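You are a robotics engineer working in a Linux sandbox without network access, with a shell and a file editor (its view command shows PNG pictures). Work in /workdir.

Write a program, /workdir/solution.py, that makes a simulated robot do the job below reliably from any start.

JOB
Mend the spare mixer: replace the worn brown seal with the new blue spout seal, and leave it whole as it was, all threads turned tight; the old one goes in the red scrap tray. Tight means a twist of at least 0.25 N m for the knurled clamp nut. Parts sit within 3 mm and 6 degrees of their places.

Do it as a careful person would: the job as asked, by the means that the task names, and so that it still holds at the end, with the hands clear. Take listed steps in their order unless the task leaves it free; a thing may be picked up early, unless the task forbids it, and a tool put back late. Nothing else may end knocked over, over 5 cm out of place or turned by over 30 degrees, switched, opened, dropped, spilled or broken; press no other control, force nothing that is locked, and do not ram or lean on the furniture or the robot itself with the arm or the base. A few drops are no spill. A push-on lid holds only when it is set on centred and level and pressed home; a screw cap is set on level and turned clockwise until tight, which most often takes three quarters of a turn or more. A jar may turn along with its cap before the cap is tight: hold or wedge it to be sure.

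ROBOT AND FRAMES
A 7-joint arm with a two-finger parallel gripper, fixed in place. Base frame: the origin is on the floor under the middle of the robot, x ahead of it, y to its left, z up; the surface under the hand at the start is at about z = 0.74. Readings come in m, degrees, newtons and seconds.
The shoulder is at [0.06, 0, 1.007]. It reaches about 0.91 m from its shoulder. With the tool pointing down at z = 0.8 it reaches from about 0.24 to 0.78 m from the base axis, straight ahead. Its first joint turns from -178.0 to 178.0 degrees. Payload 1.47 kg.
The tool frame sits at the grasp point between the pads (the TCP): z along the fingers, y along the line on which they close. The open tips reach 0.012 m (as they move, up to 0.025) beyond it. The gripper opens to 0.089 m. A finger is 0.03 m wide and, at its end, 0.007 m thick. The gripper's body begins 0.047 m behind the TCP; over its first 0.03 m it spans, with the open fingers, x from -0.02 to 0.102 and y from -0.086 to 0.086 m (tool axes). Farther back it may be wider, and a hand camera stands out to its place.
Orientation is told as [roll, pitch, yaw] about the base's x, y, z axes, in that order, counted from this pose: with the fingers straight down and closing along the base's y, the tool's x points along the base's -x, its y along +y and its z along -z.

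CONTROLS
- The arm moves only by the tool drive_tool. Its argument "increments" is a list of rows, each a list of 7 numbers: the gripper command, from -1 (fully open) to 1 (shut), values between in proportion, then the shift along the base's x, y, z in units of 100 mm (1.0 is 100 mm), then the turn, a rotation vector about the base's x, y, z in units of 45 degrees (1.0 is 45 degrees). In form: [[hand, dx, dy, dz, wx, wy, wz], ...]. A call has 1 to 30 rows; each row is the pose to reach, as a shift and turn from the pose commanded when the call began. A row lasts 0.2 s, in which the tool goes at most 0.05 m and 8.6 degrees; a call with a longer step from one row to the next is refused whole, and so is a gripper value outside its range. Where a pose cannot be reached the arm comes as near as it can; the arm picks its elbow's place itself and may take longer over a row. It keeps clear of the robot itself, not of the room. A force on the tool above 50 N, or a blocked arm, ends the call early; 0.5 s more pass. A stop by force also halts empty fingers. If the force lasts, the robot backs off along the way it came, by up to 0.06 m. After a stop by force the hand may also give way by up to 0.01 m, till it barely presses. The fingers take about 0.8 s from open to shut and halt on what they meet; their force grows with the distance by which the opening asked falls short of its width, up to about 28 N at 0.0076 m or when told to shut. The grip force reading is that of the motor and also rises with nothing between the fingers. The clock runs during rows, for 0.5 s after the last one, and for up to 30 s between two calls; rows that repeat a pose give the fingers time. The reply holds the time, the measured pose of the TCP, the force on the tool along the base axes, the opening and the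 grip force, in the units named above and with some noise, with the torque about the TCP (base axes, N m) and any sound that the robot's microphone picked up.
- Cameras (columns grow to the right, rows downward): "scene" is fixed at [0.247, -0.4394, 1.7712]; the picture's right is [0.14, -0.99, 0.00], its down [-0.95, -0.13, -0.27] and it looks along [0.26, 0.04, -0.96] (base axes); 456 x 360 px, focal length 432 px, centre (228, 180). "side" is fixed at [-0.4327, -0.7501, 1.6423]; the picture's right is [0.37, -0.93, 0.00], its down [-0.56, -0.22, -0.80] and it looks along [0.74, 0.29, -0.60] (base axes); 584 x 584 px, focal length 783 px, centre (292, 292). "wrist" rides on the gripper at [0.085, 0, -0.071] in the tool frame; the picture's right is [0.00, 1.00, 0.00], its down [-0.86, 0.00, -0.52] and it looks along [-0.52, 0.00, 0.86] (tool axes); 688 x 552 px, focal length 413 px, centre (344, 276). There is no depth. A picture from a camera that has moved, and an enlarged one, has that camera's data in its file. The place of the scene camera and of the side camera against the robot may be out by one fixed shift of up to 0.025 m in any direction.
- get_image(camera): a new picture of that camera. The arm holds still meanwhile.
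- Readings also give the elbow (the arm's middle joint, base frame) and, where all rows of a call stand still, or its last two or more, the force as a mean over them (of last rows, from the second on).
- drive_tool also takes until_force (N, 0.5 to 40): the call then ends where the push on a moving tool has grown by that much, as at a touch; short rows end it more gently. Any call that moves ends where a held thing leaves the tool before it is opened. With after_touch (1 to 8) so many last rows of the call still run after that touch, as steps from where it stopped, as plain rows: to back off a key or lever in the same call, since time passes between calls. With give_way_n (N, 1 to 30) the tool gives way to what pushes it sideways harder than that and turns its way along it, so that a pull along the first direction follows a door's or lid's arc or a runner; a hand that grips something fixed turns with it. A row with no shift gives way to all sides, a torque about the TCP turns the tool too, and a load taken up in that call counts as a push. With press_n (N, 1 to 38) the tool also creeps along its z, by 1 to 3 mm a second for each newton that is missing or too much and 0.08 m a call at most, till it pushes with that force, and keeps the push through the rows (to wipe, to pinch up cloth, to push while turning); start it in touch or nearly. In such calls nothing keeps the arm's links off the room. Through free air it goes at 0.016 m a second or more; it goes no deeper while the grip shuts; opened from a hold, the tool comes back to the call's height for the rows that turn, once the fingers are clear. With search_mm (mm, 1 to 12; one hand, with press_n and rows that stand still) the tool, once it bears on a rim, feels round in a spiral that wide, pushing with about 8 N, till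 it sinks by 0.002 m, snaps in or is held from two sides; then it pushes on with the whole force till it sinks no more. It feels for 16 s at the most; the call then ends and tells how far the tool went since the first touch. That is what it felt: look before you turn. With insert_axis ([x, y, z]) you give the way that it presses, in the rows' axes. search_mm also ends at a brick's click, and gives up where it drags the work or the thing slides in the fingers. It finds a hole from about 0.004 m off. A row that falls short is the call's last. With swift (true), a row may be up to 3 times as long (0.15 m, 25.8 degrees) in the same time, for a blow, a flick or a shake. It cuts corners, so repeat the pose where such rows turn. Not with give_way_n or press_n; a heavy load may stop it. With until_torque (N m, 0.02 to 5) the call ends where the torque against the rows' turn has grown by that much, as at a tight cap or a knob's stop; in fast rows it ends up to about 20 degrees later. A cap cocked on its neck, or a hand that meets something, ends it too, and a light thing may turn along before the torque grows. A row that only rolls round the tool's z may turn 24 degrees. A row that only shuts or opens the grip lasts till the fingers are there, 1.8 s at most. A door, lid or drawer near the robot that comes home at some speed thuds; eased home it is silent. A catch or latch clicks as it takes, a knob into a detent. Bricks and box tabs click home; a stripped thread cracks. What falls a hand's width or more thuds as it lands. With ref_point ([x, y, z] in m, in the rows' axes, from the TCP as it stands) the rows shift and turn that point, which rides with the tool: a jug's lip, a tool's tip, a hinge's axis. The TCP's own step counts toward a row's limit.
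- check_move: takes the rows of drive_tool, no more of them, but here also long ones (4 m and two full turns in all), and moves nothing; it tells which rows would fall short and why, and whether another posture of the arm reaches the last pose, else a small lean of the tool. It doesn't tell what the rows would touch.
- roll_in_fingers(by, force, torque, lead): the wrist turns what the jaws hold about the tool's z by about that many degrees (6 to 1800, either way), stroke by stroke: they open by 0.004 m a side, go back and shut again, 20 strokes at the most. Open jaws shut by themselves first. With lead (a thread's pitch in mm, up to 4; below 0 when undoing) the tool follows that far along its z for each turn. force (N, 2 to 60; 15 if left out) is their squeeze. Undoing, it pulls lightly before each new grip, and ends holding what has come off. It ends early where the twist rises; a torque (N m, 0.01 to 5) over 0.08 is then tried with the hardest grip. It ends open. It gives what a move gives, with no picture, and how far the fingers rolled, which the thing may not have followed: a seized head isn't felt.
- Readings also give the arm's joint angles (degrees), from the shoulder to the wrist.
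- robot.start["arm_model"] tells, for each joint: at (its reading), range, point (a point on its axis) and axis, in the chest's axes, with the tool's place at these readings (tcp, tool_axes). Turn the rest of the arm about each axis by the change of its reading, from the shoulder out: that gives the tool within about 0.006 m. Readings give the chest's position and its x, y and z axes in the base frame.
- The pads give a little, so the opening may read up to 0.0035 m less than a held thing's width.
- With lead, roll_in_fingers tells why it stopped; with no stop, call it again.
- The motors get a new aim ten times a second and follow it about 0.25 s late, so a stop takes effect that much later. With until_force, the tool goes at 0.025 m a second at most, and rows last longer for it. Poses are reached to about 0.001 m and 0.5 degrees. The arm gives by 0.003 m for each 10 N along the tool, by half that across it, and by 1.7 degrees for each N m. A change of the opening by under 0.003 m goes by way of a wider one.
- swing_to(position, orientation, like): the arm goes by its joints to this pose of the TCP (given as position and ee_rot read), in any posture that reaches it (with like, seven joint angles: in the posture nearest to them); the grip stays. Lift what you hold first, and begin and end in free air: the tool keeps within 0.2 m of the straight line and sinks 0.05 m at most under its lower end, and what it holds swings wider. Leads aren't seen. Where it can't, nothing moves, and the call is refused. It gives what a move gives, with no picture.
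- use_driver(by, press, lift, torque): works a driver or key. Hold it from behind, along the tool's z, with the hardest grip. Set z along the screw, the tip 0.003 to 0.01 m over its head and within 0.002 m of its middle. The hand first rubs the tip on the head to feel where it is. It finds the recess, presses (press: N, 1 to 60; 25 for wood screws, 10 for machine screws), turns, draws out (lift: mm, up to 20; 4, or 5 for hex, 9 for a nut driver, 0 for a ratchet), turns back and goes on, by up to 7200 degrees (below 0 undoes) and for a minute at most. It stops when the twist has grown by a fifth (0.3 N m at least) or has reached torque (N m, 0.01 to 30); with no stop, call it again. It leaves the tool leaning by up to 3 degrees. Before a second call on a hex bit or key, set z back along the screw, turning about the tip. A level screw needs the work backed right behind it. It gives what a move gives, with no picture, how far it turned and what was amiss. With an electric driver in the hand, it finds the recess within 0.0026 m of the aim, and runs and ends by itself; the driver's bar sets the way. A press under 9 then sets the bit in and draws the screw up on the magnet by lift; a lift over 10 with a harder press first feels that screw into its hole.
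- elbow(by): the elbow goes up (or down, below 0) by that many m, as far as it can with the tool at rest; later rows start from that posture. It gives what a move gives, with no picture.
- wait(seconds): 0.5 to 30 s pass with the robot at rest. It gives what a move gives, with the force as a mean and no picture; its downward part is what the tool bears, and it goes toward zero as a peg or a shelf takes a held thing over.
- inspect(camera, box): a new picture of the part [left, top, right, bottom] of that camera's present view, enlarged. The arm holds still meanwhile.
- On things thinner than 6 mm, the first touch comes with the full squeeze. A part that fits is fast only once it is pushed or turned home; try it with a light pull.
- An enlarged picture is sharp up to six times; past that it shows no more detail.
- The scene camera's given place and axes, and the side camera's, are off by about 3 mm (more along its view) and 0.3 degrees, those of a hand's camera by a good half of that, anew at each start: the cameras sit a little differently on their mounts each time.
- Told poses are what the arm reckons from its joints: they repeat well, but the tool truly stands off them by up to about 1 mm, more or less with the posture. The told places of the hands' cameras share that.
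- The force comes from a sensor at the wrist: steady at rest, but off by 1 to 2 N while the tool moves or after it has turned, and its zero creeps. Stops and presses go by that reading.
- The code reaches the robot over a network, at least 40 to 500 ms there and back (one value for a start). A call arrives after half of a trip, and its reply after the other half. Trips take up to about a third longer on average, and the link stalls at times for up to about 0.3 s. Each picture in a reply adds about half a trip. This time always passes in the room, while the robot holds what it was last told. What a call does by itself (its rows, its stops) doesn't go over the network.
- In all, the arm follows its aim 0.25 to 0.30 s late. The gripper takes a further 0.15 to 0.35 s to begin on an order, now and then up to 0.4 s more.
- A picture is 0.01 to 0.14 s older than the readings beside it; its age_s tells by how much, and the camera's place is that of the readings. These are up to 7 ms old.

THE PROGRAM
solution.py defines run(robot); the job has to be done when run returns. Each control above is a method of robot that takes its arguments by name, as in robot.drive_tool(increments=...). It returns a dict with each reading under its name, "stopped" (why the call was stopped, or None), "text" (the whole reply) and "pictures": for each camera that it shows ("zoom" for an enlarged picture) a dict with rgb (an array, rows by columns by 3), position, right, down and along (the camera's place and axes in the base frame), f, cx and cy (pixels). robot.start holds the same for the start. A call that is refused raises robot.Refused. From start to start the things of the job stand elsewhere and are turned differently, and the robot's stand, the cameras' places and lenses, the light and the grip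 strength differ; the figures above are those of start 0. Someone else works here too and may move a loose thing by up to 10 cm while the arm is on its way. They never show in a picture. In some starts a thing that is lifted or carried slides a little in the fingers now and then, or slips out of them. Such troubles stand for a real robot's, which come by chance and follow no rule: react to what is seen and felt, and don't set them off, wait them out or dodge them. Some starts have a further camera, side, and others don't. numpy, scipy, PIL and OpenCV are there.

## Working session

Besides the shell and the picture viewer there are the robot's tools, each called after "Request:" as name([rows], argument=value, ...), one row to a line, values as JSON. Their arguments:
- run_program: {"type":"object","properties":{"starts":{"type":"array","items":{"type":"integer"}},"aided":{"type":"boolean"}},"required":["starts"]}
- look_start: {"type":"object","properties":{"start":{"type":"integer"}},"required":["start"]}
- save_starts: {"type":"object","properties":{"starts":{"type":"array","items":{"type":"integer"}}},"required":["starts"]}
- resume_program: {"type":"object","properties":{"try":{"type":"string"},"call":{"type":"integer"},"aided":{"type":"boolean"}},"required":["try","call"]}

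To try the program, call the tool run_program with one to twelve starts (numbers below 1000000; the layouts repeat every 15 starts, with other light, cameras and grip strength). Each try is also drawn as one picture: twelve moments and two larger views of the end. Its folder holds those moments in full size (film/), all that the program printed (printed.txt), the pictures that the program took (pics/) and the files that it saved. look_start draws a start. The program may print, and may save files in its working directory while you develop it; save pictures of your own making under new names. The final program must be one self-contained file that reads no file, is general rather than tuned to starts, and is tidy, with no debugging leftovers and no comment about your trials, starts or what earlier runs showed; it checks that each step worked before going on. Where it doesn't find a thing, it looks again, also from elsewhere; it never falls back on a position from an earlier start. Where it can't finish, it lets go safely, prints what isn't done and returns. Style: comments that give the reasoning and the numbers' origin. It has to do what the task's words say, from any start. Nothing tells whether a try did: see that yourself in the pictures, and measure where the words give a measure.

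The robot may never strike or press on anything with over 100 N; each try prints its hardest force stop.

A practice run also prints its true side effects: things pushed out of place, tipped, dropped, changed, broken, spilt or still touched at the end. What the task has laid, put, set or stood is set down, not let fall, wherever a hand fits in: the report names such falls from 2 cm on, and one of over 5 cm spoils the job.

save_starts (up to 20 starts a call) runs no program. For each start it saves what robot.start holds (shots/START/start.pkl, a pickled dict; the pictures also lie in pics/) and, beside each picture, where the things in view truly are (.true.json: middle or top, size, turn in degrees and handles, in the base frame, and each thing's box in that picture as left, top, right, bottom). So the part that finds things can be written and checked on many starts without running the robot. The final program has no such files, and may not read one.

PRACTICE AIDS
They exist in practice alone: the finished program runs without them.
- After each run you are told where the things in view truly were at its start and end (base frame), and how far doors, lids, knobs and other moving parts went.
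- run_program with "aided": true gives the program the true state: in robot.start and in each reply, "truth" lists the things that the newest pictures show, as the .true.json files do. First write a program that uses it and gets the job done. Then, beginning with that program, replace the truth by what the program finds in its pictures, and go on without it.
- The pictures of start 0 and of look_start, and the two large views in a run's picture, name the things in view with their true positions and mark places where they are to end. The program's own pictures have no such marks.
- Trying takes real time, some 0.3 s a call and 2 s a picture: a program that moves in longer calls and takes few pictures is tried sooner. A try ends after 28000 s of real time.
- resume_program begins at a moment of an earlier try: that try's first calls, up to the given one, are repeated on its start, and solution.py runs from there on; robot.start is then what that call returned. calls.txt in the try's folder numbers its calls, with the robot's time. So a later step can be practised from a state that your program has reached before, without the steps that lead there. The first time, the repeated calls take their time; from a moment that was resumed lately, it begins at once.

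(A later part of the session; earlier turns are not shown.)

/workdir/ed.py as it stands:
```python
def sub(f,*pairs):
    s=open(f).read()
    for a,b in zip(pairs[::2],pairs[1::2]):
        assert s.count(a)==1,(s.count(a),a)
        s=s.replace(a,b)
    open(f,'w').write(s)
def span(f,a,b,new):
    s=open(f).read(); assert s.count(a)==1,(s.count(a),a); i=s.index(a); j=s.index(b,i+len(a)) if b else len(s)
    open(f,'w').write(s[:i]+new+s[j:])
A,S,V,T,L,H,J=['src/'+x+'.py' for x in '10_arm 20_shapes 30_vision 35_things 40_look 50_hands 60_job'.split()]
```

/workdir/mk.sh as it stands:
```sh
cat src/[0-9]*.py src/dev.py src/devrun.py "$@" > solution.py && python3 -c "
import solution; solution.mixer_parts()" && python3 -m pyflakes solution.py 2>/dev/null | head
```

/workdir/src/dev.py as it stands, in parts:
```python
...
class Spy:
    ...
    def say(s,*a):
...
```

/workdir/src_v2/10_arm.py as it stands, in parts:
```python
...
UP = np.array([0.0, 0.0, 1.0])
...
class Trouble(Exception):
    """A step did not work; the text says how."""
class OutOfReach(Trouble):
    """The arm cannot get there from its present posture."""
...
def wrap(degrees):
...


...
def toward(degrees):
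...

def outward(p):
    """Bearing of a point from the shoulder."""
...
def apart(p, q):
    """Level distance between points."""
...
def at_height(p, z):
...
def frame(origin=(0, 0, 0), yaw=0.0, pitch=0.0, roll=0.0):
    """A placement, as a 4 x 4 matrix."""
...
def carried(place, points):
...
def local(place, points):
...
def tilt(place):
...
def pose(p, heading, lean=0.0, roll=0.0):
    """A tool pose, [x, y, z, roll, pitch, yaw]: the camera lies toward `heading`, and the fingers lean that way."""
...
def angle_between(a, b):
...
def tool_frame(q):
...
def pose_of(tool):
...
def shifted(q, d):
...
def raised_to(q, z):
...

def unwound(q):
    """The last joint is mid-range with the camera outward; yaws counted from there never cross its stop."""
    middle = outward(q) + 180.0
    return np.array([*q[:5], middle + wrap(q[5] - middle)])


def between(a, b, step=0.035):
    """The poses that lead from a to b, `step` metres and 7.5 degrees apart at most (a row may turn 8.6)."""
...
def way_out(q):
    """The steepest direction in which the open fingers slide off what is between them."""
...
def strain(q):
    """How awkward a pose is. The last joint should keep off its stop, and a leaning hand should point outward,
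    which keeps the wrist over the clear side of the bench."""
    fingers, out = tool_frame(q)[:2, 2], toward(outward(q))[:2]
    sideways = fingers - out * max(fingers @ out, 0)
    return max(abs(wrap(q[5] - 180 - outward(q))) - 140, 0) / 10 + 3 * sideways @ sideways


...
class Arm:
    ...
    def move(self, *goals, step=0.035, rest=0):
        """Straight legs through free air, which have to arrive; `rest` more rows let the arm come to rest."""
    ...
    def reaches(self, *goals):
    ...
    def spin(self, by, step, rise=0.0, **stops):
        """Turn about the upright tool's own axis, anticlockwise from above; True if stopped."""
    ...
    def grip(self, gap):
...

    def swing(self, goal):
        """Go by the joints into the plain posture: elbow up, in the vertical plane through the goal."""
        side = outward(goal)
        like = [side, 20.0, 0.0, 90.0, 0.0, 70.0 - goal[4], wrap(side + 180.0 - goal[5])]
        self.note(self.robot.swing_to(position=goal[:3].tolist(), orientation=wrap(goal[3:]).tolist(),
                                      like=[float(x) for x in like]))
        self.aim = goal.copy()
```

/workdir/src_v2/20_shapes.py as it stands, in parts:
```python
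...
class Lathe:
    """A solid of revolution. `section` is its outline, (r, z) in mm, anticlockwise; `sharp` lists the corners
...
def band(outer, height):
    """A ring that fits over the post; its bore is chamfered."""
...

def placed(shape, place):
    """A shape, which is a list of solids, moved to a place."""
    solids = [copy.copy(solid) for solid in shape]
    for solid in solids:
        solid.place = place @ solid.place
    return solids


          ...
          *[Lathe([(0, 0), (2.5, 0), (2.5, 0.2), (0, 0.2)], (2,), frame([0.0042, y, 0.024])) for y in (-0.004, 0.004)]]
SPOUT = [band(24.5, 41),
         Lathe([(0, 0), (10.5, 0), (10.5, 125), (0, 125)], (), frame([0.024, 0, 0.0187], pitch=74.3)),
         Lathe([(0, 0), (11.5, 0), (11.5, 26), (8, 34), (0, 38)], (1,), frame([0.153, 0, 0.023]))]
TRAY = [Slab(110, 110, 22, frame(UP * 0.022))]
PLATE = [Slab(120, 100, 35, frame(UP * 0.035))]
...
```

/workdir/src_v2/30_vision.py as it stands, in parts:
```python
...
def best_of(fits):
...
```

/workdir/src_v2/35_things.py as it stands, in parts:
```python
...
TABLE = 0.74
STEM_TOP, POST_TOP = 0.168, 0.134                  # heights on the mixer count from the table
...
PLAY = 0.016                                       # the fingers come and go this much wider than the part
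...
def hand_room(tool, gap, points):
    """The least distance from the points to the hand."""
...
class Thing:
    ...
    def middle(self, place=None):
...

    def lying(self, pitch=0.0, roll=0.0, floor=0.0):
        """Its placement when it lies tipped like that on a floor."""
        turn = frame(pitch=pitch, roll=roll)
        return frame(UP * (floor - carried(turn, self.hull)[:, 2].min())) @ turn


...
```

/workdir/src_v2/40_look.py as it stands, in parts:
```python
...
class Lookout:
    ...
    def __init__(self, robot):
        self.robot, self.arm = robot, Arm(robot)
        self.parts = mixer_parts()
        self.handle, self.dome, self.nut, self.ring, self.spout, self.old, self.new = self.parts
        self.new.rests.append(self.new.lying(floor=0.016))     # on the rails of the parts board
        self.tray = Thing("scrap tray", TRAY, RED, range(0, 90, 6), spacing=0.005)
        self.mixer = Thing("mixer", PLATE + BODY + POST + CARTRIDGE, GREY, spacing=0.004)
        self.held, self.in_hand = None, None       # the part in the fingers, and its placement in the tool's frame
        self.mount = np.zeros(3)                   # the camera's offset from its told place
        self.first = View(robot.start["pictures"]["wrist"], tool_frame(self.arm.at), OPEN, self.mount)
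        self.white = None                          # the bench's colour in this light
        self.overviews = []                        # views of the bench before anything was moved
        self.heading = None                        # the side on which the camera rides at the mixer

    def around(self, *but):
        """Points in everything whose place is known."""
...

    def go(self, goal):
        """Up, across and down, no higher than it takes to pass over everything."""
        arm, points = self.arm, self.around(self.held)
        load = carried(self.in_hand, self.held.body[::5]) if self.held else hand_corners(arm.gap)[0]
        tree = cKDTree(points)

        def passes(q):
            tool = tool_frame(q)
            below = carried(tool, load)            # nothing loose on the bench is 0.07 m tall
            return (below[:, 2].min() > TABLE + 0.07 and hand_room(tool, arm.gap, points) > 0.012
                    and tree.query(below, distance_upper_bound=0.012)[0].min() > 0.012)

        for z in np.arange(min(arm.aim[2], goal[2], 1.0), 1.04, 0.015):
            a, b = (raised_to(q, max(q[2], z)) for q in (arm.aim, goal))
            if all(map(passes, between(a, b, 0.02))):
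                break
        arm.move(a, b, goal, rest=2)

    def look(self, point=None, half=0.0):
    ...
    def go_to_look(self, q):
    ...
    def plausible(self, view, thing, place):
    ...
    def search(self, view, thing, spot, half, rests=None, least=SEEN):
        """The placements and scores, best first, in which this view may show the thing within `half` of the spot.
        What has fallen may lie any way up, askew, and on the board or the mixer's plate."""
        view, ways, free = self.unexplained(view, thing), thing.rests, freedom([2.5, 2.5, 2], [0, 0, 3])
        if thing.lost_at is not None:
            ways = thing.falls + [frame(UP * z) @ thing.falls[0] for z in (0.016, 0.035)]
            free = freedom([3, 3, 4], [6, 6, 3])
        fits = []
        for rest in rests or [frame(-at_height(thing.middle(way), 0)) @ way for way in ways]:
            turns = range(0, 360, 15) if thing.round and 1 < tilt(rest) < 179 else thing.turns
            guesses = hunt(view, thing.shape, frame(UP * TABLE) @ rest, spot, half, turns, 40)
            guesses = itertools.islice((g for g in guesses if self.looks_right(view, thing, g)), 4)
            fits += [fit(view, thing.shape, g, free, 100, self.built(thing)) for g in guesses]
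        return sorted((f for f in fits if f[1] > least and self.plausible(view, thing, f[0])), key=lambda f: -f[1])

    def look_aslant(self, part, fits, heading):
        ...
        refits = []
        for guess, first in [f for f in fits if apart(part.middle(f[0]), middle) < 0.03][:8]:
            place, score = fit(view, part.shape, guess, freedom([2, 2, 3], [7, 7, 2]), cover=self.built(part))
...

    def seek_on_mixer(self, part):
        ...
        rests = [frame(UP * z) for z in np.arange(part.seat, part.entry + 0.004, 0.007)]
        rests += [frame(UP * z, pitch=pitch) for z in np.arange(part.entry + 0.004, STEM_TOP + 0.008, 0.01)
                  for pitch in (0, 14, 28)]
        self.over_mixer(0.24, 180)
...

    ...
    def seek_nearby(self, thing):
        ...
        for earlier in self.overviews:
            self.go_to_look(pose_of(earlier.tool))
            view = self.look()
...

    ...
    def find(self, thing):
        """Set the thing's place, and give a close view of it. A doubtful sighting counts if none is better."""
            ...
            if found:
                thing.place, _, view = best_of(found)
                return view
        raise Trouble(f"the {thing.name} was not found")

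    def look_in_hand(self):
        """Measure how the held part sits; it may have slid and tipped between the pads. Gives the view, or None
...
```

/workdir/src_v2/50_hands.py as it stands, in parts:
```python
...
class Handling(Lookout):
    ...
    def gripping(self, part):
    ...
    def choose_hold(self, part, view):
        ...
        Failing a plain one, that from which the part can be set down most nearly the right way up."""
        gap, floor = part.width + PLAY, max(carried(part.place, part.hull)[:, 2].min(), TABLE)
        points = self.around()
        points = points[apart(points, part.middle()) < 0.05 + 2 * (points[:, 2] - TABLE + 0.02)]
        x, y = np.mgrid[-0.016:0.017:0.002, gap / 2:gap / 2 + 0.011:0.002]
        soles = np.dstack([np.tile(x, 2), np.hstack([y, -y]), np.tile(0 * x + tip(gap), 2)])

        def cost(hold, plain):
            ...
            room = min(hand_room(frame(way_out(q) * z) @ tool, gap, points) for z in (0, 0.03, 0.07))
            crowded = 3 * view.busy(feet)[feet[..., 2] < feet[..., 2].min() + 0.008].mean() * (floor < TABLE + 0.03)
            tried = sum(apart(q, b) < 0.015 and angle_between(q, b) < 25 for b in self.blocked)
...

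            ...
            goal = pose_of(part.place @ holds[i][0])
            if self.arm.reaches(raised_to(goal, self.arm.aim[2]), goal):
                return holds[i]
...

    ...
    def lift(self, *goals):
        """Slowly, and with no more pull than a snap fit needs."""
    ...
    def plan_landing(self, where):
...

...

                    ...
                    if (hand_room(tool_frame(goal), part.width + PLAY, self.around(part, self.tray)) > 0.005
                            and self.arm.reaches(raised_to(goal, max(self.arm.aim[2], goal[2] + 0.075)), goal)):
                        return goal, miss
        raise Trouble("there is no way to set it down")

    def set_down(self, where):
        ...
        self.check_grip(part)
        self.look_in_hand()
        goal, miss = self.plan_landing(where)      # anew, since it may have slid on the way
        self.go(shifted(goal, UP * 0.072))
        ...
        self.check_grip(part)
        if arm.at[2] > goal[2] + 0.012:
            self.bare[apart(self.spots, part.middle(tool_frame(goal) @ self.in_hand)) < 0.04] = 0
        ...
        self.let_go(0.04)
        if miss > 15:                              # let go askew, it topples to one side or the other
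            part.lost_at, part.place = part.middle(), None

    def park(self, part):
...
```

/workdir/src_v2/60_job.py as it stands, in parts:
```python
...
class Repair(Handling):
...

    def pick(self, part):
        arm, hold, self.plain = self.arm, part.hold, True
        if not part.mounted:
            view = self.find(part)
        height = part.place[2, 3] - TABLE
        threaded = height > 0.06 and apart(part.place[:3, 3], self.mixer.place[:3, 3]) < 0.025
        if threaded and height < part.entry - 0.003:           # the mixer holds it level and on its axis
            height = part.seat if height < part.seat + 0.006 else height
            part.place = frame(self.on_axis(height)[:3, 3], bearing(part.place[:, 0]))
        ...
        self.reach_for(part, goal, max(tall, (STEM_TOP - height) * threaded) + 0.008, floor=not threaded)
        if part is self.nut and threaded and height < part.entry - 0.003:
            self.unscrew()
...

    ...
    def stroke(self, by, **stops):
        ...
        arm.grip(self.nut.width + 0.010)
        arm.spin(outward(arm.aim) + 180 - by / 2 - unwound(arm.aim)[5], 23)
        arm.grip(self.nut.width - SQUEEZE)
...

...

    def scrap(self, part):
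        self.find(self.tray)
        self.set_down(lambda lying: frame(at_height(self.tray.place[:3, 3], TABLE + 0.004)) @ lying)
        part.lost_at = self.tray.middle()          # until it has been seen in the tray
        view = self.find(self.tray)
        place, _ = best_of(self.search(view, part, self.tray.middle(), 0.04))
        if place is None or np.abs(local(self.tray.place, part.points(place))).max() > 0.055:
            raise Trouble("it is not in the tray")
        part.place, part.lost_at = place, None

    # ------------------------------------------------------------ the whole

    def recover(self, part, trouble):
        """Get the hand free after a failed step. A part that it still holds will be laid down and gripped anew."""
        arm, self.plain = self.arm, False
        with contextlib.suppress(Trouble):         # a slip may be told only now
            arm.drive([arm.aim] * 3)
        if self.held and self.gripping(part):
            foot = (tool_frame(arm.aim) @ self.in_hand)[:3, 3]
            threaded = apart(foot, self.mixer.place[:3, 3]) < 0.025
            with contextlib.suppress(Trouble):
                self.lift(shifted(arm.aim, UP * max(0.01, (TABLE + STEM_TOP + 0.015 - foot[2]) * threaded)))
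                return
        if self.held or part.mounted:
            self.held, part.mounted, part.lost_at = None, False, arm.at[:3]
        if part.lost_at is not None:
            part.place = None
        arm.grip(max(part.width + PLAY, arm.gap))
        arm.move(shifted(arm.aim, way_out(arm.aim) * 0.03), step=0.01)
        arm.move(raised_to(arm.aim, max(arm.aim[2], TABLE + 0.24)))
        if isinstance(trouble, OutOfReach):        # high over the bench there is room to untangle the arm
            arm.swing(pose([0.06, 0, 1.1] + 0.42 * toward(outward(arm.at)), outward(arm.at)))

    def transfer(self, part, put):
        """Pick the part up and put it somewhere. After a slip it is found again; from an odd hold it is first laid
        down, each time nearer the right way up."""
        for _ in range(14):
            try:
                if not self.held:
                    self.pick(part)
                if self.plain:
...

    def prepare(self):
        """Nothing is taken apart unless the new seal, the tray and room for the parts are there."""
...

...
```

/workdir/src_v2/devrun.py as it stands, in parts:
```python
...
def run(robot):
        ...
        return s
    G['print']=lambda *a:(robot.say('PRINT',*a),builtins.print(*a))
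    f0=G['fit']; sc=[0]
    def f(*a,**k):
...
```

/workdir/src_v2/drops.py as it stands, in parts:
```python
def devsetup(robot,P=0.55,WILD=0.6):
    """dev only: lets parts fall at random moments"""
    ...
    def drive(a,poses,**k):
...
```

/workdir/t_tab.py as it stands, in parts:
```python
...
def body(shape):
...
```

```bash
cd /workdir && python3 - <<'E'
from ed import *
sub(S,'''def placed(shape, place):''','''def rounded(r, z):
    """The end of a section that closes in a half ball."""
    return [(r * np.cos(a), z + r * np.sin(a)) for a in np.radians([0, 30, 60, 90])]


def placed(shape, place):''')
span(S,'SPOUT = [','TRAY = ','''SPOUT = [band(24.5, 41),
         Lathe([(0, 0), (10.5, 0), *rounded(9.8, 117)], (), frame([0.024, 0, 0.0187], pitch=74.8)),
         Lathe([(0, 0), (12, 0), (12, 9.3), (10, 9.3), *rounded(10, 25)], (1, 2), frame([0.154, 0, 0.0224], pitch=-23))]
''')
sub(A,'''def unwound(q):''','''def upright(q):
    return np.array([*q[:3], 0.0, 0.0, q[5]])


def swivel(q):
    """How far the camera is turned from the outward side; the last joint turns by about as much."""
    return wrap(q[5] - 180.0 - outward(q))


def unwound(q):''','''    middle = outward(q) + 180.0
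    return np.array([*q[:5], middle + wrap(q[5] - middle)])
''','''    return np.array([*q[:5], outward(q) + 180.0 + swivel(q)])
''','abs(wrap(q[5] - 180 - outward(q))) - 140','abs(swivel(q)) - 140',
'''    def swing(self, goal):''','''    def tangled(self):
        """Has the forearm rolled over, or the elbow swung far out, although the hand hangs about upright?"""
        joints = self.reply["joint angles"]
        return angle_between(self.at, upright(self.at)) < 35 and (abs(joints[4]) > 100 or abs(joints[2]) > 80)

    def swing(self, goal):''','''        side = outward(goal)
        like = [side, 20.0, 0.0, 90.0, 0.0, 70.0 - goal[4], wrap(side + 180.0 - goal[5])]
''','''        like = [outward(goal), 20.0, 0.0, 90.0, 0.0, 70.0 - goal[4], -swivel(goal)]
''')
sub(L,'''range(0, 90, 6), spacing=0.005)
''','''range(0, 90, 6))
        self.tray.body = self.tray.body[(np.abs(self.tray.body).max(1) > 0.05) | (self.tray.body[:, 2] < 0.003)]
''','''    def go(self, goal):
        """Up, across and down, no higher than it takes to pass over everything."""
''','''    def route(self, goal):
        """Up, across and down, no higher than it takes to pass over everything. A hand that leans outward is about
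        in line with the forearm, and to swivel it there would roll the wrist over: it swivels upright."""
''','''            if all(map(passes, between(a, b, 0.02))):
                break
        arm.move(a, b, goal, rest=2)
''','''            way = [a, b] if abs(swivel(a) - swivel(b)) + abs(a[3] - b[3]) < 20 else [a, upright(a), upright(b), b]
            if all(passes(q) for leg in zip(way, way[1:]) for q in between(*leg, 0.02)):
                break
        return [*way, goal]

    def untangle(self):
        """High over the bench there is room to get the arm back into its plain posture."""
        arm = self.arm
        with contextlib.suppress(OutOfReach):
            arm.move(raised_to(arm.aim, max(arm.aim[2], TABLE + 0.32)))
        arm.swing(pose([0.06, 0, TABLE + 0.36] + 0.45 * toward(outward(arm.at)), outward(arm.at)))

    def go(self, goal):
        if self.arm.tangled():
            self.untangle()
        self.arm.move(*self.route(goal), rest=2)
''','''        return sorted((f for f in fits if f[1] > least and self.plausible(view, thing, f[0])), key=lambda f: -f[1])
''','''        distinct = []
        for place, score in sorted(fits, key=lambda f: -f[1]):
            again = any(cKDTree(thing.points(p)).query(thing.points(place))[0].max() < 0.005 for p, _ in distinct)
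            if score > least and not again and self.plausible(view, thing, place):
                distinct.append((place, score))
        return distinct
''','< 0.03][:8]','< 0.03][:12]','''np.arange(part.entry + 0.004, STEM_TOP + 0.008, 0.01)
                  for pitch in (0, 14, 28)]''','''np.arange(part.entry - 0.006, STEM_TOP + 0.008, 0.01)
                  for pitch in (0, 18, 36)]''','''                thing.place, _, view = best_of(found)
''','''                place, _, view = best_of(found)
                thing.place = frame(UP * max(TABLE - thing.floor(place), 0)) @ place
''','''            self.go_to_look(pose_of(earlier.tool))''','''            self.go_to_look(pose_of(earlier.tool))''')
sub(L,'''again = any(cKDTree(thing.points(p)).query(thing.points(place))[0].max() < 0.005 for p, _ in distinct)
            if score > least and not again and self.plausible(view, thing, place):''','''again = any(thing.alike(place, other) for other, _ in distinct)
            if score > least and not again and self.plausible(view, thing, place):''')
sub(T,'''    def lying(self''','''    def floor(self, place):
        return carried(place, self.hull)[:, 2].min()

    def alike(self, a, b):
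        """Are these two placements the same within 4 mm and 8 degrees?"""
        return np.linalg.norm((a - b)[:3, 3]) < 0.004 and a[:3, 2] @ b[:3, 2] > 0.99

    def lying(self''','carried(turn, self.hull)[:, 2].min()','self.floor(turn)')
sub(H,'''part.width + PLAY, max(carried(part.place, part.hull)[:, 2].min(), TABLE)
        points = self.around()
        points = points[apart(points, part.middle()) < 0.05 + 2 * (points[:, 2] - TABLE + 0.02)]
''','''part.width + PLAY, part.floor(part.place)
        others = self.around(part)
        others = others[(apart(others, part.middle()) < 0.09 + 2 * (others[:, 2] - TABLE)) & (others[:, 2] > floor)]
        points = np.vstack([others, part.points()])
''','''            crowded = 3 *''','''            room = min(room, 2 * hand_room(tool, part.width, others) - 0.002)  # nothing else may get pinched
            crowded = 3 *''','self.arm.reaches(raised_to(goal, self.arm.aim[2]), goal)','self.arm.reaches(*self.route(shifted(goal, way_out(goal) * 0.04)), goal)',
'self.arm.reaches(raised_to(goal, max(self.arm.aim[2], goal[2] + 0.075)), goal)','self.arm.reaches(*self.route(goal))')
sub(J,'''    def pick(self, part):
        arm, hold, self.plain = self.arm, part.hold, True
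        if not part.mounted:
            view = self.find(part)
''','''    def pick(self, part, view):
        arm, hold, self.plain = self.arm, part.hold, True
''','''        if threaded and height < part.entry - 0.003:           # the mixer holds it level and on its axis
''','''        guided = threaded and height < part.entry - 0.003 and tilt(part.place) < 12
        if guided:                                 # the mixer holds it level and on its axis
''','part is self.nut and threaded and height < part.entry - 0.003','part is self.nut and guided',
'arm.spin(outward(arm.aim) + 180 - by / 2 - unwound(arm.aim)[5], 23)','arm.spin(-by / 2 - swivel(arm.aim), 23)')
span(J,'    def scrap(self','    def prepare','''    def scrap(self, part):
        self.find(self.tray)
        self.set_down(lambda lying: frame(at_height(self.tray.place[:3, 3], TABLE + 0.004)) @ lying)
        part.lost_at = self.tray.middle()          # until it has been seen in the tray
        if not self.in_tray(part):
            raise Trouble("it is not in the tray")

    def in_tray(self, part):
        """Inside the walls and under the rim."""
        place, _ = best_of(self.search(self.find(self.tray), part, self.tray.middle(), 0.04))
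        if place is None or np.abs(local(self.tray.place, part.middle(place))).max() > 0.04:
            return False
        part.place, part.lost_at = place, None
        return True

    # ------------------------------------------------------------ the whole

    def recover(self, part, trouble):
        """Get the hand free after a failed step. A part that it still holds will be laid down and gripped anew."""
        arm, self.plain = self.arm, False
        with contextlib.suppress(Trouble):         # a slip may be told only now
            arm.drive([arm.aim] * 3)
        if self.held and self.gripping(part):
            foot = (tool_frame(arm.aim) @ self.in_hand)[:3, 3]
            threaded = apart(foot, self.mixer.place[:3, 3]) < 0.025
            with contextlib.suppress(Trouble):
                self.lift(shifted(arm.aim, UP * max(0.01, (TABLE + STEM_TOP + 0.015 - foot[2]) * threaded)))
                return
        if self.held or part.mounted and not isinstance(trouble, OutOfReach):
            self.held, part.mounted, part.lost_at = None, False, part.middle() if part.mounted else arm.at[:3]
        if part.lost_at is not None:
            part.place = None
        arm.grip(max(part.width + PLAY, arm.gap))
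        arm.move(shifted(arm.aim, way_out(arm.aim) * 0.03), step=0.01)
        arm.move(raised_to(arm.aim, max(arm.aim[2], TABLE + 0.24)))

    def transfer(self, part, put):
        """Pick the part up and put it somewhere. After a slip it is found again; from an odd hold it is first laid
        down, each time nearer the right way up."""
        for _ in range(14):
            try:
                if part is self.old and part.lost_at is not None and self.in_tray(part):
                    return
                if not self.held:
                    self.pick(part, None if part.mounted else self.find(part))
                if self.plain:
                    return put(part)
                self.park(part)
            except self.troubles as trouble:
                print(f"{part.name}: {trouble}")
                with contextlib.suppress(*self.troubles):
                    self.recover(part, trouble)
                if isinstance(trouble, OutOfReach):
                    with contextlib.suppress(*self.troubles):
                        self.untangle()
        raise Trouble("it failed time after time")

''')
sub(H,'raise Trouble("there is no way to set it down")','raise OutOfReach("there is no way to set it down")',
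'''        self.look_in_hand()
''','''        seen = self.look_in_hand()
''','if arm.at[2] > goal[2] + 0.012:','if seen and arm.at[2] > goal[2] + 0.012:','if miss > 15:                              #','if miss > 15 or not seen:                  #')
sub(J,'''        """Inside the walls and under the rim."""
''','''        """A seal that lies on the tray's floor, or leans on its wall, has its middle within 0.04 m of the tray's."""
''')
E
sed -i 's/def devsetup(robot,P=0.55,WILD=0.6)/def devsetup(robot,P=0.55,WILD=0.5)/' src/drops.py
python3 - <<'E'
from ed import *
sub('src/devrun.py',"G['print']=lambda *a:(robot.say('PRINT',*a),builtins.print(*a))","said=set()\n    G['print']=lambda *a:(robot.say('PRINT',*a),a in said or 'on purpose' in a[0] or a[0].startswith('Not done') or builtins.print(*a),said.add(a))")
E
sh mk.sh src/drops.py; python3 t_plan.py | cut -c1-170
```

```text
handle 0 o [   0    0 -150]>[0 0] miss 0 tilt 0 | P [ 0  0 70]>[0 0] miss 0 tilt 0 | P [  0   0 180]>[0 0] miss 0 tilt 0 0.5s
handle 90 o [ -7 -15  92]>[ 0 55] miss 38 tilt 20 | o [ -7 -15 162]>[ 0 55] miss 38 tilt 20 | o [ -7 -15 -88]>[ 0 55] miss 38 tilt 20 0.6s
handle 90 o [  7 -15 -92]>[ 0 55] miss 38 tilt 20 | o [-30  41 139]>[  0 -25] miss 23 tilt 20 | o [  7 -15  88]>[ 0 55] miss 38 tilt 20 0.5s
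handle 174 o [ -2 -24 166]>[ 0 55] miss 95 tilt 95 | o [  5 -26 -67]>[ 0 55] miss 95 tilt 95 | o [  5 -26  43]>[ 0 55] miss 95 tilt 95 1.5s
dome c 0 P [  0   0 -90]>[0 0] miss 0 tilt 0 | P [  0   0 -95]>[0 0] miss 0 tilt 0 | P [  0   0 -90]>[0 0] miss 0 tilt 0 0.6s
dome c 90 o [  0 -15 180]>[ 0 55] miss 20 tilt 20 | o [   0  -15 -110]>[ 0 55] miss 20 tilt 20 | o [  0  45 180]>[  0 -35] miss 10 tilt 10 0.7s
dome c 180 o [   0   45 -180]>[  0 -40] miss 95 tilt 95 | o [  0  45 175]>[  0 -40] miss 95 tilt 95 | o [  0  45 180]>[  0 -40] miss 95 tilt 95 1.5s
dome c 25 P [-25   0 -90]>[0 0] miss 0 tilt 0 | P [ -7 -24 -94]>[0 0] miss 0 tilt 0 | P [ 25   0 -90]>[0 0] miss 0 tilt 0 0.8s
dome c 155 o [ -8 -36 171]>[ 0 55] miss 65 tilt 65 | o [   8  -36 -101]>[ 0 55] miss 65 tilt 65 | o [  0  50 180]>[  0 -40] miss 65 tilt 65 1.0s
clamp  0 P [  0   0 -90]>[0 0] miss 0 tilt 0 | P [  0   0 -95]>[0 0] miss 0 tilt 0 | P [  0   0 -90]>[0 0] miss 0 tilt 0 0.5s
clamp  90 o [  0 -15 180]>[ 0 55] miss 20 tilt 20 | o [   0  -15 -110]>[ 0 55] miss 20 tilt 20 | o [  0  45 180]>[  0 -35] miss 10 tilt 10 0.5s
clamp  180 o [   0   45 -180]>[  0 -40] miss 95 tilt 95 | o [  0  45 175]>[  0 -40] miss 95 tilt 95 | o [  0  45 180]>[  0 -40] miss 95 tilt 95 1.6s
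clamp  25 P [-25   0 -90]>[0 0] miss 0 tilt 0 | P [ -7 -24 -94]>[0 0] miss 0 tilt 0 | P [ 25   0 -90]>[0 0] miss 0 tilt 0 0.9s
clamp  155 o [ -8 -36 171]>[ 0 55] miss 65 tilt 65 | o [   8  -36 -101]>[ 0 55] miss 65 tilt 65 | o [  0  50 180]>[  0 -40] miss 65 tilt 65 1.4s
slide  0 P [  0   0 -90]>[0 0] miss 0 tilt 0 | P [  0   0 -95]>[0 0] miss 0 tilt 0 | P [  0   0 -90]>[0 0] miss 0 tilt 0 0.4s
slide  20 P [-20   0 -90]>[0 0] miss 0 tilt 0 | P [ -5 -19 -94]>[0 0] miss 0 tilt 0 | P [ 20   0 -90]>[0 0] miss 0 tilt 0 0.5s
slide  40 P [-23  34 -37]>[0 0] miss 0 tilt 0 | P [-12  38  51]>[0 0] miss 0 tilt 0 | P [  23   34 -143]>[0 0] miss 0 tilt 0 0.8s
slide  60 o [  0   0 180]>[ 0 55] miss 5 tilt 5 | o [   0    0 -110]>[ 0 55] miss 5 tilt 5 | o [  0  30 180]>[  0 -30] miss 0 tilt 0 0.5s
slide  90 o [  0 -15 180]>[ 0 55] miss 22 tilt 20 | o [   0  -15 -110]>[ 0 55] miss 22 tilt 20 | o [  0  45 180]>[  0 -35] miss 10 tilt 10 0.7s
spout 10 o [  0   6 180]>[0 6] miss 0 tilt 10 | P [ 0 10 70]>[ 0 10] miss 0 tilt 10 | P [  0  10 180]>[ 0 10] miss 0 tilt 10 1.0s
spout 90 o [-29  -5 164]>[50  0] miss 15 tilt 19 | o [29  5 54]>[-50   0] miss 15 tilt 19 | o [ 29   5 164]>[-50   0] miss 15 tilt 19 0.7s
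spout 90 o [  29    8 -157]>[-43  14] miss 18 tilt 22 | o [ 29  -5 -94]>[-50   0] miss 15 tilt 19 | o [ -29    5 -164]>[50  0] miss 15 tilt 19 0.9s
spout 172 o [-44   2 169]>[50  0] miss 85 tilt 87 | o [ 44   2 -99]>[-50   0] miss 85 tilt 87 | o [ 30  -5 173]>[-45   0] miss 105 tilt 106 0.9s
blue s 0 P [  0  45 180]>[ 0 45] miss 2 tilt 0 | P [  0  45 175]>[ 0 45] miss 2 tilt 0 | P [  0  45 180]>[ 0 45] miss 2 tilt 0 0.5s
blue s 20 P [  0  25 180]>[ 0 45] miss 2 tilt 0 | P [  16   30 -145]>[ 0 45] miss 2 tilt 0 | P [ 16  30 -35]>[ 0 45] miss 2 tilt 0 0.7s
blue s 40 P [  0   5 180]>[ 0 45] miss 2 tilt 0 | P [  19    9 -131]>[ 0 45] miss 2 tilt 0 | P [ 28  13 -31]>[ 0 45] miss 2 tilt 0 0.9s
blue s 60 P [  0 -15 180]>[ 0 45] miss 2 tilt 0 | P [   0  -15 -110]>[ 0 45] miss 2 tilt 0 | o [  0  30 180]>[  0 -30] miss 0 tilt 0 0.7s
blue s 90 o [  0 -15 180]>[ 0 55] miss 22 tilt 20 | o [   0  -15 -110]>[ 0 55] miss 22 tilt 20 | o [  0  45 180]>[  0 -35] miss 10 tilt 10 0.6s
```

```bash
cd /workdir && python3 - <<'E'
from ed import *
sub(J,'''        if place is None or np.abs(local(self.tray.place, part.middle(place))).max() > 0.04:
''','''        if (place is None or part.floor(place) > TABLE + 0.015
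                or np.abs(local(self.tray.place, part.middle(place))).max() > 0.04):
''','''"""A seal that lies on the tray's floor, or leans on its wall, has its middle within 0.04 m of the tray's."""''','''"""Does it lie on the tray's floor, flat or leaning on a wall, rather than on the rim or outside?"""''')
E
sh mk.sh src/drops.py
```

```text
(no output)
```

Request:
run_program(starts=[0,2,3,4,6,7,8,10,13,9], aided=true)

```text
start 0: the program ran to its end; ended at 1990 s after 656 calls; force stops 0; side effects: none; picture: runs/026_start0/film.png
truly, at the start (base frame, m): blue spout seal middle [0.691, -0.237, 0.759], turned -161.0 degrees; swivel spout middle [0.474, -0.474, 0.847], turned -45.0 degrees; slide ring middle [0.523, -0.425, 0.86], turned -45.0 degrees; knurled clamp nut middle [0.523, -0.424, 0.874], turned -45.0 degrees; dome cover middle [0.523, -0.424, 0.88], turned -45.0 degrees; mixer handle middle [0.5, -0.448, 0.911], turned -45.0 degrees; worn brown seal middle [0.523, -0.424, 0.813], turned -45.0 degrees; mixer scrap top [0.403, -0.679, 0.744], turned -135.0 degrees
truly, at the end (base frame, m): blue spout seal middle [0.523, -0.424, 0.813], turned 59.0 degrees; swivel spout middle [0.324, -0.551, 0.764], turned -45.0 degrees; slide ring middle [0.576, -0.296, 0.742], turned -49.0 degrees; mixer cartridge middle [0.523, -0.425, 0.876], turned -48.0 degrees; knurled clamp nut middle [0.482, -0.291, 0.751], turned 113.0 degrees; dome cover middle [0.389, -0.384, 0.752], turned -166.0 degrees; mixer handle middle [0.281, -0.458, 0.757], turned -45.0 degrees; worn brown seal middle [0.406, -0.684, 0.747], turned -67.0 degrees; mixer scrap top [0.403, -0.679, 0.744], turned -135.0 degrees; red scrap tray middle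 [0.403, -0.679, 0.751], turned -135.0 degrees; filter housing middle [0.219, -0.735, 0.805], turned -135.0 degrees; filter housing middle [0.283, -0.799, 0.805], turned -135.0 degrees; filter housing middle [0.346, -0.863, 0.805], turned -135.0 degrees; orange ceramic cartridge middle [0.152, -0.803, 0.788], turned -135.0 degrees; white sediment cartridge middle [0.215, -0.866, 0.788], turned -135.0 degrees
Could not fit the spout: it failed time after time.

start 2: the program ran to its end; ended at 1962 s after 674 calls; force stops 0; side effects: none; picture: runs/026_start2/film.png
truly, at the start (base frame, m): blue spout seal middle [0.636, 0.338, 0.759], turned -121.0 degrees; swivel spout middle [0.67, 0.05, 0.847], turned 0.0 degrees; slide ring middle [0.67, 0.12, 0.86], turned 0.0 degrees; knurled clamp nut middle [0.67, 0.12, 0.874], turned 0.0 degrees; dome cover middle [0.67, 0.12, 0.88], turned 0.0 degrees; mixer handle middle [0.67, 0.087, 0.911], turned 0.0 degrees; worn brown seal middle [0.67, 0.12, 0.813], turned 0.0 degrees; mixer scrap top [0.765, -0.145, 0.744], turned -90.0 degrees
truly, at the end (base frame, m): blue spout seal middle [0.67, 0.12, 0.813], turned 65.0 degrees; swivel spout middle [0.669, 0.05, 0.847], turned -1.0 degrees; slide ring middle [0.67, 0.121, 0.86], turned -2.0 degrees; mixer cartridge middle [0.67, 0.12, 0.876], turned 2.0 degrees; knurled clamp nut middle [0.67, 0.12, 0.874], turned -17.0 degrees; dome cover middle [0.67, 0.12, 0.88], turned 0.0 degrees; mixer handle middle [0.671, 0.087, 0.911], turned 2.0 degrees; worn brown seal middle [0.77, -0.145, 0.747], turned -21.0 degrees; mixer scrap top [0.765, -0.145, 0.744], turned -90.0 degrees; mixer parts board middle [0.731, 0.337, 0.762], turned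 -121.0 degrees; red scrap tray middle [0.765, -0.145, 0.751], turned -90.0 degrees; mixer leaflet middle [1.063, 0.042, 0.873], turned -90.0 degrees
clamp nut: there is no way to set it down
brown seal: it is caught on something
spout: a pose was out of reach
spout: it is not in the fingers
The mixer is whole again with the blue seal; the brown one is in the tray.

start 3: the program ran to its end; ended at 1588 s after 514 calls; force stops 0; side effects: none; picture: runs/026_start3/film.png
truly, at the start (base frame, m): blue spout seal middle [0.345, 0.595, 0.759], turned -11.0 degrees; swivel spout middle [0.509, 0.438, 0.847], turned 45.0 degrees; slide ring middle [0.46, 0.488, 0.86], turned 45.0 degrees; knurled clamp nut middle [0.46, 0.488, 0.874], turned 45.0 degrees; dome cover middle [0.46, 0.488, 0.88], turned 45.0 degrees; mixer handle middle [0.483, 0.465, 0.911], turned 45.0 degrees; worn brown seal middle [0.46, 0.488, 0.813], turned 45.0 degrees; mixer scrap top [0.714, 0.368, 0.744], turned -45.0 degrees
truly, at the end (base frame, m): blue spout seal middle [0.46, 0.488, 0.813], turned 29.0 degrees; swivel spout middle [0.59, 0.284, 0.764], turned 45.0 degrees; slide ring middle [0.315, 0.486, 0.742], turned 45.0 degrees; mixer cartridge middle [0.46, 0.488, 0.876], turned 45.0 degrees; knurled clamp nut middle [0.424, 0.348, 0.751], turned 168.0 degrees; dome cover middle [0.336, 0.392, 0.752], turned 50.0 degrees; mixer handle middle [0.493, 0.245, 0.757], turned 45.0 degrees; worn brown seal middle [0.719, 0.37, 0.747], turned -81.0 degrees; mixer scrap top [0.715, 0.367, 0.744], turned -45.0 degrees; filter housing middle [0.771, 0.184, 0.805], turned -45.0 degrees; red scrap tray middle [0.715, 0.367, 0.751], turned -45.0 degrees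; filter housing middle [0.834, 0.247, 0.805], turned -45.0 degrees; filter housing middle [0.898, 0.311, 0.805], turned -45.0 degrees; orange ceramic cartridge middle [0.838, 0.117, 0.788], turned -45.0 degrees; white sediment cartridge middle [0.902, 0.18, 0.788], turned -45.0 degrees
Could not fit the spout: it failed time after time.

start 4: the program ran to its end; ended at 2667 s after 955 calls; force stops 0; side effects: none; picture: runs/026_start4/film.png
truly, at the start (base frame, m): blue spout seal middle [0.176, 0.66, 0.759], turned -12.0 degrees; swivel spout middle [0.368, 0.509, 0.847], turned 45.0 degrees; slide ring middle [0.319, 0.558, 0.86], turned 45.0 degrees; dome cover middle [0.318, 0.559, 0.88], turned 45.0 degrees; mixer handle middle [0.342, 0.535, 0.911], turned 45.0 degrees; worn brown seal middle [0.318, 0.559, 0.813], turned 45.0 degrees; mixer scrap top [0.573, 0.438, 0.744], turned -45.0 degrees
truly, at the end (base frame, m): blue spout seal middle [0.318, 0.559, 0.813], turned 57.0 degrees; swivel spout middle [0.367, 0.509, 0.847], turned 44.0 degrees; slide ring middle [0.318, 0.559, 0.86], turned 48.0 degrees; mixer cartridge middle [0.318, 0.559, 0.876], turned 45.0 degrees; knurled clamp nut middle [0.318, 0.559, 0.874], turned -167.0 degrees; dome cover middle [0.318, 0.559, 0.88], turned -156.0 degrees; mixer handle middle [0.342, 0.535, 0.911], turned 45.0 degrees; worn brown seal middle [0.577, 0.443, 0.747], turned 25.0 degrees; mixer scrap top [0.574, 0.439, 0.744], turned -45.0 degrees; mixer parts board middle [0.144, 0.757, 0.762], turned -11.0 degrees; mixer leaflet middle [0.623, 0.73, 0.873], turned -30.0 degrees; red scrap tray middle [0.574, 0.439, 0.751], turned -45.0 degrees
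clamp nut: there is no way to set it down
dome cover: it is not in the fingers
The mixer is whole again with the blue seal; the brown one is in the tray.

start 6: the program ran to its end; ended at 644 s after 245 calls; force stops 0; side effects: none; picture: runs/026_start6/film.png
truly, at the start (base frame, m): blue spout seal middle [0.604, 0.617, 0.759], turned -88.0 degrees; swivel spout middle [0.57, 0.35, 0.847], turned 0.0 degrees; slide ring middle [0.57, 0.42, 0.86], turned 0.0 degrees; knurled clamp nut middle [0.57, 0.42, 0.874], turned 0.0 degrees; dome cover middle [0.57, 0.42, 0.88], turned 0.0 degrees; mixer handle middle [0.57, 0.387, 0.911], turned 0.0 degrees; worn brown seal middle [0.57, 0.42, 0.813], turned 0.0 degrees; mixer scrap top [0.609, 0.275, 0.744], turned -140.0 degrees
truly, at the end (base frame, m): blue spout seal middle [0.604, 0.617, 0.759], turned -88.0 degrees; swivel spout middle [0.57, 0.35, 0.847], turned 0.0 degrees; slide ring middle [0.57, 0.42, 0.86], turned 0.0 degrees; mixer cartridge middle [0.57, 0.42, 0.876], turned 0.0 degrees; knurled clamp nut middle [0.57, 0.42, 0.874], turned 0.0 degrees; dome cover middle [0.57, 0.42, 0.88], turned 0.0 degrees; mixer handle middle [0.53, 0.126, 0.757], turned -2.0 degrees; worn brown seal middle [0.57, 0.42, 0.813], turned 0.0 degrees; mixer scrap top [0.609, 0.275, 0.744], turned -140.0 degrees; filter housing middle [0.575, -0.015, 0.805], turned -90.0 degrees; filter housing middle [0.665, -0.015, 0.805], turned -90.0 degrees; red scrap tray middle [0.609, 0.275, 0.751], turned -140.0 degrees; orange ceramic cartridge middle [0.575, -0.11, 0.788], turned -90.0 degrees; filter housing middle [0.755, -0.015, 0.805], turned -90.0 degrees; white sediment cartridge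 middle [0.665, -0.11, 0.788], turned -90.0 degrees; black carbon cartridge middle [0.755, -0.11, 0.788], turned -90.0 degrees
handle: it slipped out of the fingers
handle: the fingers met something on the way down
handle: it is not in the fingers
Could not take off the handle: it failed time after time.

start 7: the program ran to its end; ended at 1134 s after 516 calls; force stops 0; side effects: none; picture: runs/026_start7/film.png
truly, at the start (base frame, m): blue spout seal middle [0.218, 0.591, 0.759], turned -13.0 degrees; swivel spout middle [0.439, 0.509, 0.847], turned 45.0 degrees; slide ring middle [0.389, 0.558, 0.86], turned 45.0 degrees; dome cover middle [0.389, 0.559, 0.88], turned 45.0 degrees; mixer handle middle [0.412, 0.535, 0.911], turned 45.0 degrees; worn brown seal middle [0.389, 0.559, 0.813], turned 45.0 degrees; mixer scrap top [0.518, 0.463, 0.744], turned 74.0 degrees
truly, at the end (base frame, m): blue spout seal middle [0.389, 0.558, 0.813], turned -17.0 degrees; swivel spout middle [0.438, 0.509, 0.847], turned 44.0 degrees; slide ring middle [0.389, 0.559, 0.86], turned 58.0 degrees; mixer cartridge middle [0.389, 0.559, 0.876], turned 45.0 degrees; knurled clamp nut middle [0.389, 0.559, 0.874], turned -115.0 degrees; dome cover middle [0.389, 0.559, 0.88], turned -59.0 degrees; mixer handle middle [0.412, 0.535, 0.911], turned 45.0 degrees; worn brown seal middle [0.523, 0.468, 0.747], turned 31.0 degrees; mixer scrap top [0.519, 0.464, 0.744], turned 74.0 degrees; red scrap tray middle [0.519, 0.464, 0.751], turned 74.0 degrees; mixer parts board middle [0.188, 0.682, 0.762], turned -13.0 degrees; mixer leaflet middle [0.567, 0.838, 0.873], turned -27.0 degrees
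The mixer is whole again with the blue seal; the brown one is in the tray.

start 8: the program ran to its end; ended at 2130 s after 621 calls; force stops 0; side effects: none; picture: runs/026_start8/film.png
truly, at the start (base frame, m): blue spout seal middle [0.703, -0.092, 0.759], turned -109.0 degrees; swivel spout middle [0.58, -0.297, 0.847], turned -45.0 degrees; slide ring middle [0.629, -0.248, 0.86], turned -45.0 degrees; knurled clamp nut middle [0.629, -0.248, 0.874], turned -45.0 degrees; dome cover middle [0.629, -0.248, 0.88], turned -45.0 degrees; mixer handle middle [0.606, -0.271, 0.911], turned -45.0 degrees; worn brown seal middle [0.629, -0.248, 0.813], turned -45.0 degrees; mixer scrap top [0.509, -0.502, 0.744], turned -135.0 degrees
truly, at the end (base frame, m): blue spout seal middle [0.703, -0.092, 0.759], turned -109.0 degrees; swivel spout middle [0.431, -0.379, 0.764], turned -45.0 degrees; slide ring middle [0.495, -0.207, 0.743], turned 106.0 degrees; mixer cartridge middle [0.63, -0.247, 0.876], turned -44.0 degrees; knurled clamp nut middle [0.589, -0.114, 0.752], turned -159.0 degrees; dome cover middle [0.414, -0.26, 0.752], turned -75.0 degrees; mixer handle middle [0.469, -0.108, 0.757], turned -45.0 degrees; worn brown seal middle [0.629, -0.247, 0.813], turned -45.0 degrees; mixer scrap top [0.509, -0.502, 0.744], turned -135.0 degrees; filter housing middle [0.325, -0.559, 0.805], turned -135.0 degrees; red scrap tray middle [0.509, -0.502, 0.751], turned -135.0 degrees; filter housing middle [0.389, -0.622, 0.805], turned -135.0 degrees; filter housing middle [0.452, -0.686, 0.805], turned -135.0 degrees; orange ceramic cartridge middle [0.258, -0.626, 0.788], turned -135.0 degrees; white sediment cartridge middle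 [0.322, -0.689, 0.788], turned -135.0 degrees
slide ring: there is no way to set it down
spout: it is not in the fingers
Could not take off the spout: it failed time after time.

start 10: the program ran to its end; ended at 1864 s after 611 calls; force stops 0; side effects: none; picture: runs/026_start10/film.png
truly, at the start (base frame, m): blue spout seal middle [0.578, 0.425, 0.759], turned -114.0 degrees; swivel spout middle [0.62, 0.1, 0.847], turned 0.0 degrees; slide ring middle [0.62, 0.17, 0.86], turned 0.0 degrees; dome cover middle [0.62, 0.17, 0.88], turned 0.0 degrees; mixer handle middle [0.62, 0.137, 0.911], turned 0.0 degrees; worn brown seal middle [0.62, 0.17, 0.813], turned 0.0 degrees; mixer scrap top [0.696, 0.026, 0.744], turned -81.0 degrees
truly, at the end (base frame, m): blue spout seal middle [0.62, 0.17, 0.813], turned -141.0 degrees; swivel spout middle [0.568, -0.066, 0.764], turned 0.0 degrees; slide ring middle [0.567, 0.299, 0.742], turned -9.0 degrees; mixer cartridge middle [0.62, 0.17, 0.876], turned 0.0 degrees; knurled clamp nut middle [0.496, 0.236, 0.751], turned -54.0 degrees; dome cover middle [0.495, 0.104, 0.752], turned -5.0 degrees; mixer handle middle [0.472, -0.024, 0.757], turned 0.0 degrees; worn brown seal middle [0.716, 0.036, 0.747], turned -13.0 degrees; mixer scrap top [0.712, 0.035, 0.744], turned -89.0 degrees; filter housing middle [0.625, -0.265, 0.805], turned -90.0 degrees; red scrap tray middle [0.712, 0.035, 0.751], turned -89.0 degrees; filter housing middle [0.715, -0.265, 0.805], turned -90.0 degrees; filter housing middle [0.805, -0.265, 0.805], turned -90.0 degrees; orange ceramic cartridge middle [0.625, -0.36, 0.788], turned -90.0 degrees
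Could not fit the spout: it failed time after time.

start 13: the program ran to its end; ended at 2336 s after 676 calls; force stops 0; side effects: filter housing0 tipped; mixer dome on the floor; filter housing0 was pushed out of place; picture: runs/026_start13/film.png
truly, at the start (base frame, m): blue spout seal middle [0.591, 0.275, 0.759], turned -97.0 degrees; swivel spout middle [0.67, 0.0, 0.847], turned 0.0 degrees; slide ring middle [0.67, 0.07, 0.86], turned 0.0 degrees; dome cover middle [0.67, 0.07, 0.88], turned 0.0 degrees; mixer handle middle [0.67, 0.037, 0.911], turned 0.0 degrees; worn brown seal middle [0.67, 0.07, 0.813], turned 0.0 degrees; mixer scrap top [0.765, -0.195, 0.744], turned -90.0 degrees
truly, at the end (base frame, m): blue spout seal middle [0.591, 0.279, 0.759], turned -98.0 degrees; swivel spout middle [0.67, 0.0, 0.847], turned 0.0 degrees; slide ring middle [0.67, 0.07, 0.86], turned 0.0 degrees; mixer cartridge middle [0.67, 0.07, 0.876], turned 0.0 degrees; knurled clamp nut middle [0.67, 0.07, 0.874], turned 0.0 degrees; dome cover middle [0.429, 0.133, 0.012], turned -168.0 degrees; mixer handle middle [0.523, -0.125, 0.757], turned 0.0 degrees; worn brown seal middle [0.67, 0.07, 0.813], turned 0.0 degrees; mixer scrap top [0.765, -0.191, 0.744], turned -89.0 degrees; mixer leaflet middle [0.981, 0.034, 0.873], turned -95.0 degrees; red scrap tray middle [0.765, -0.191, 0.751], turned -89.0 degrees; filter housing middle [0.855, -0.365, 0.805], turned -90.0 degrees; filter housing middle [0.746, -0.312, 0.767], turned -54.0 degrees; filter housing middle [0.765, -0.365, 0.805], turned -89.0 degrees
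dome cover: the dome cover was not found
dome cover: the fingers met something on the way down
dome cover: it is not in the fingers
dome cover: a pose was out of reach
Could not take off the dome cover: it failed time after time.

start 9: the program ran to its end; ended at 1316 s after 613 calls; force stops 0; side effects: none; picture: runs/026_start9/film.png
truly, at the start (base frame, m): blue spout seal middle [0.805, -0.108, 0.759], turned -145.0 degrees; swivel spout middle [0.58, -0.297, 0.847], turned -45.0 degrees; slide ring middle [0.629, -0.248, 0.86], turned -45.0 degrees; knurled clamp nut middle [0.629, -0.247, 0.874], turned -45.0 degrees; dome cover middle [0.629, -0.247, 0.88], turned -45.0 degrees; mixer handle middle [0.606, -0.271, 0.911], turned -45.0 degrees; worn brown seal middle [0.629, -0.248, 0.813], turned -45.0 degrees; mixer scrap top [0.552, -0.387, 0.744], turned 64.0 degrees
truly, at the end (base frame, m): blue spout seal middle [0.63, -0.248, 0.813], turned -169.0 degrees; swivel spout middle [0.579, -0.296, 0.847], turned -46.0 degrees; slide ring middle [0.63, -0.247, 0.86], turned -12.0 degrees; mixer cartridge middle [0.629, -0.248, 0.876], turned -45.0 degrees; knurled clamp nut middle [0.629, -0.247, 0.874], turned 74.0 degrees; dome cover middle [0.629, -0.247, 0.88], turned -15.0 degrees; mixer handle middle [0.606, -0.271, 0.911], turned -45.0 degrees; worn brown seal middle [0.557, -0.391, 0.747], turned -55.0 degrees; mixer scrap top [0.552, -0.388, 0.744], turned 64.0 degrees; red scrap tray middle [0.552, -0.388, 0.751], turned 64.0 degrees; mixer parts board middle [0.891, -0.148, 0.762], turned -145.0 degrees; mixer leaflet middle [0.804, -0.567, 0.873], turned -121.0 degrees
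handle: it does not go down to its seat
The mixer is whole again with the blue seal; the brown one is in the tray.
```

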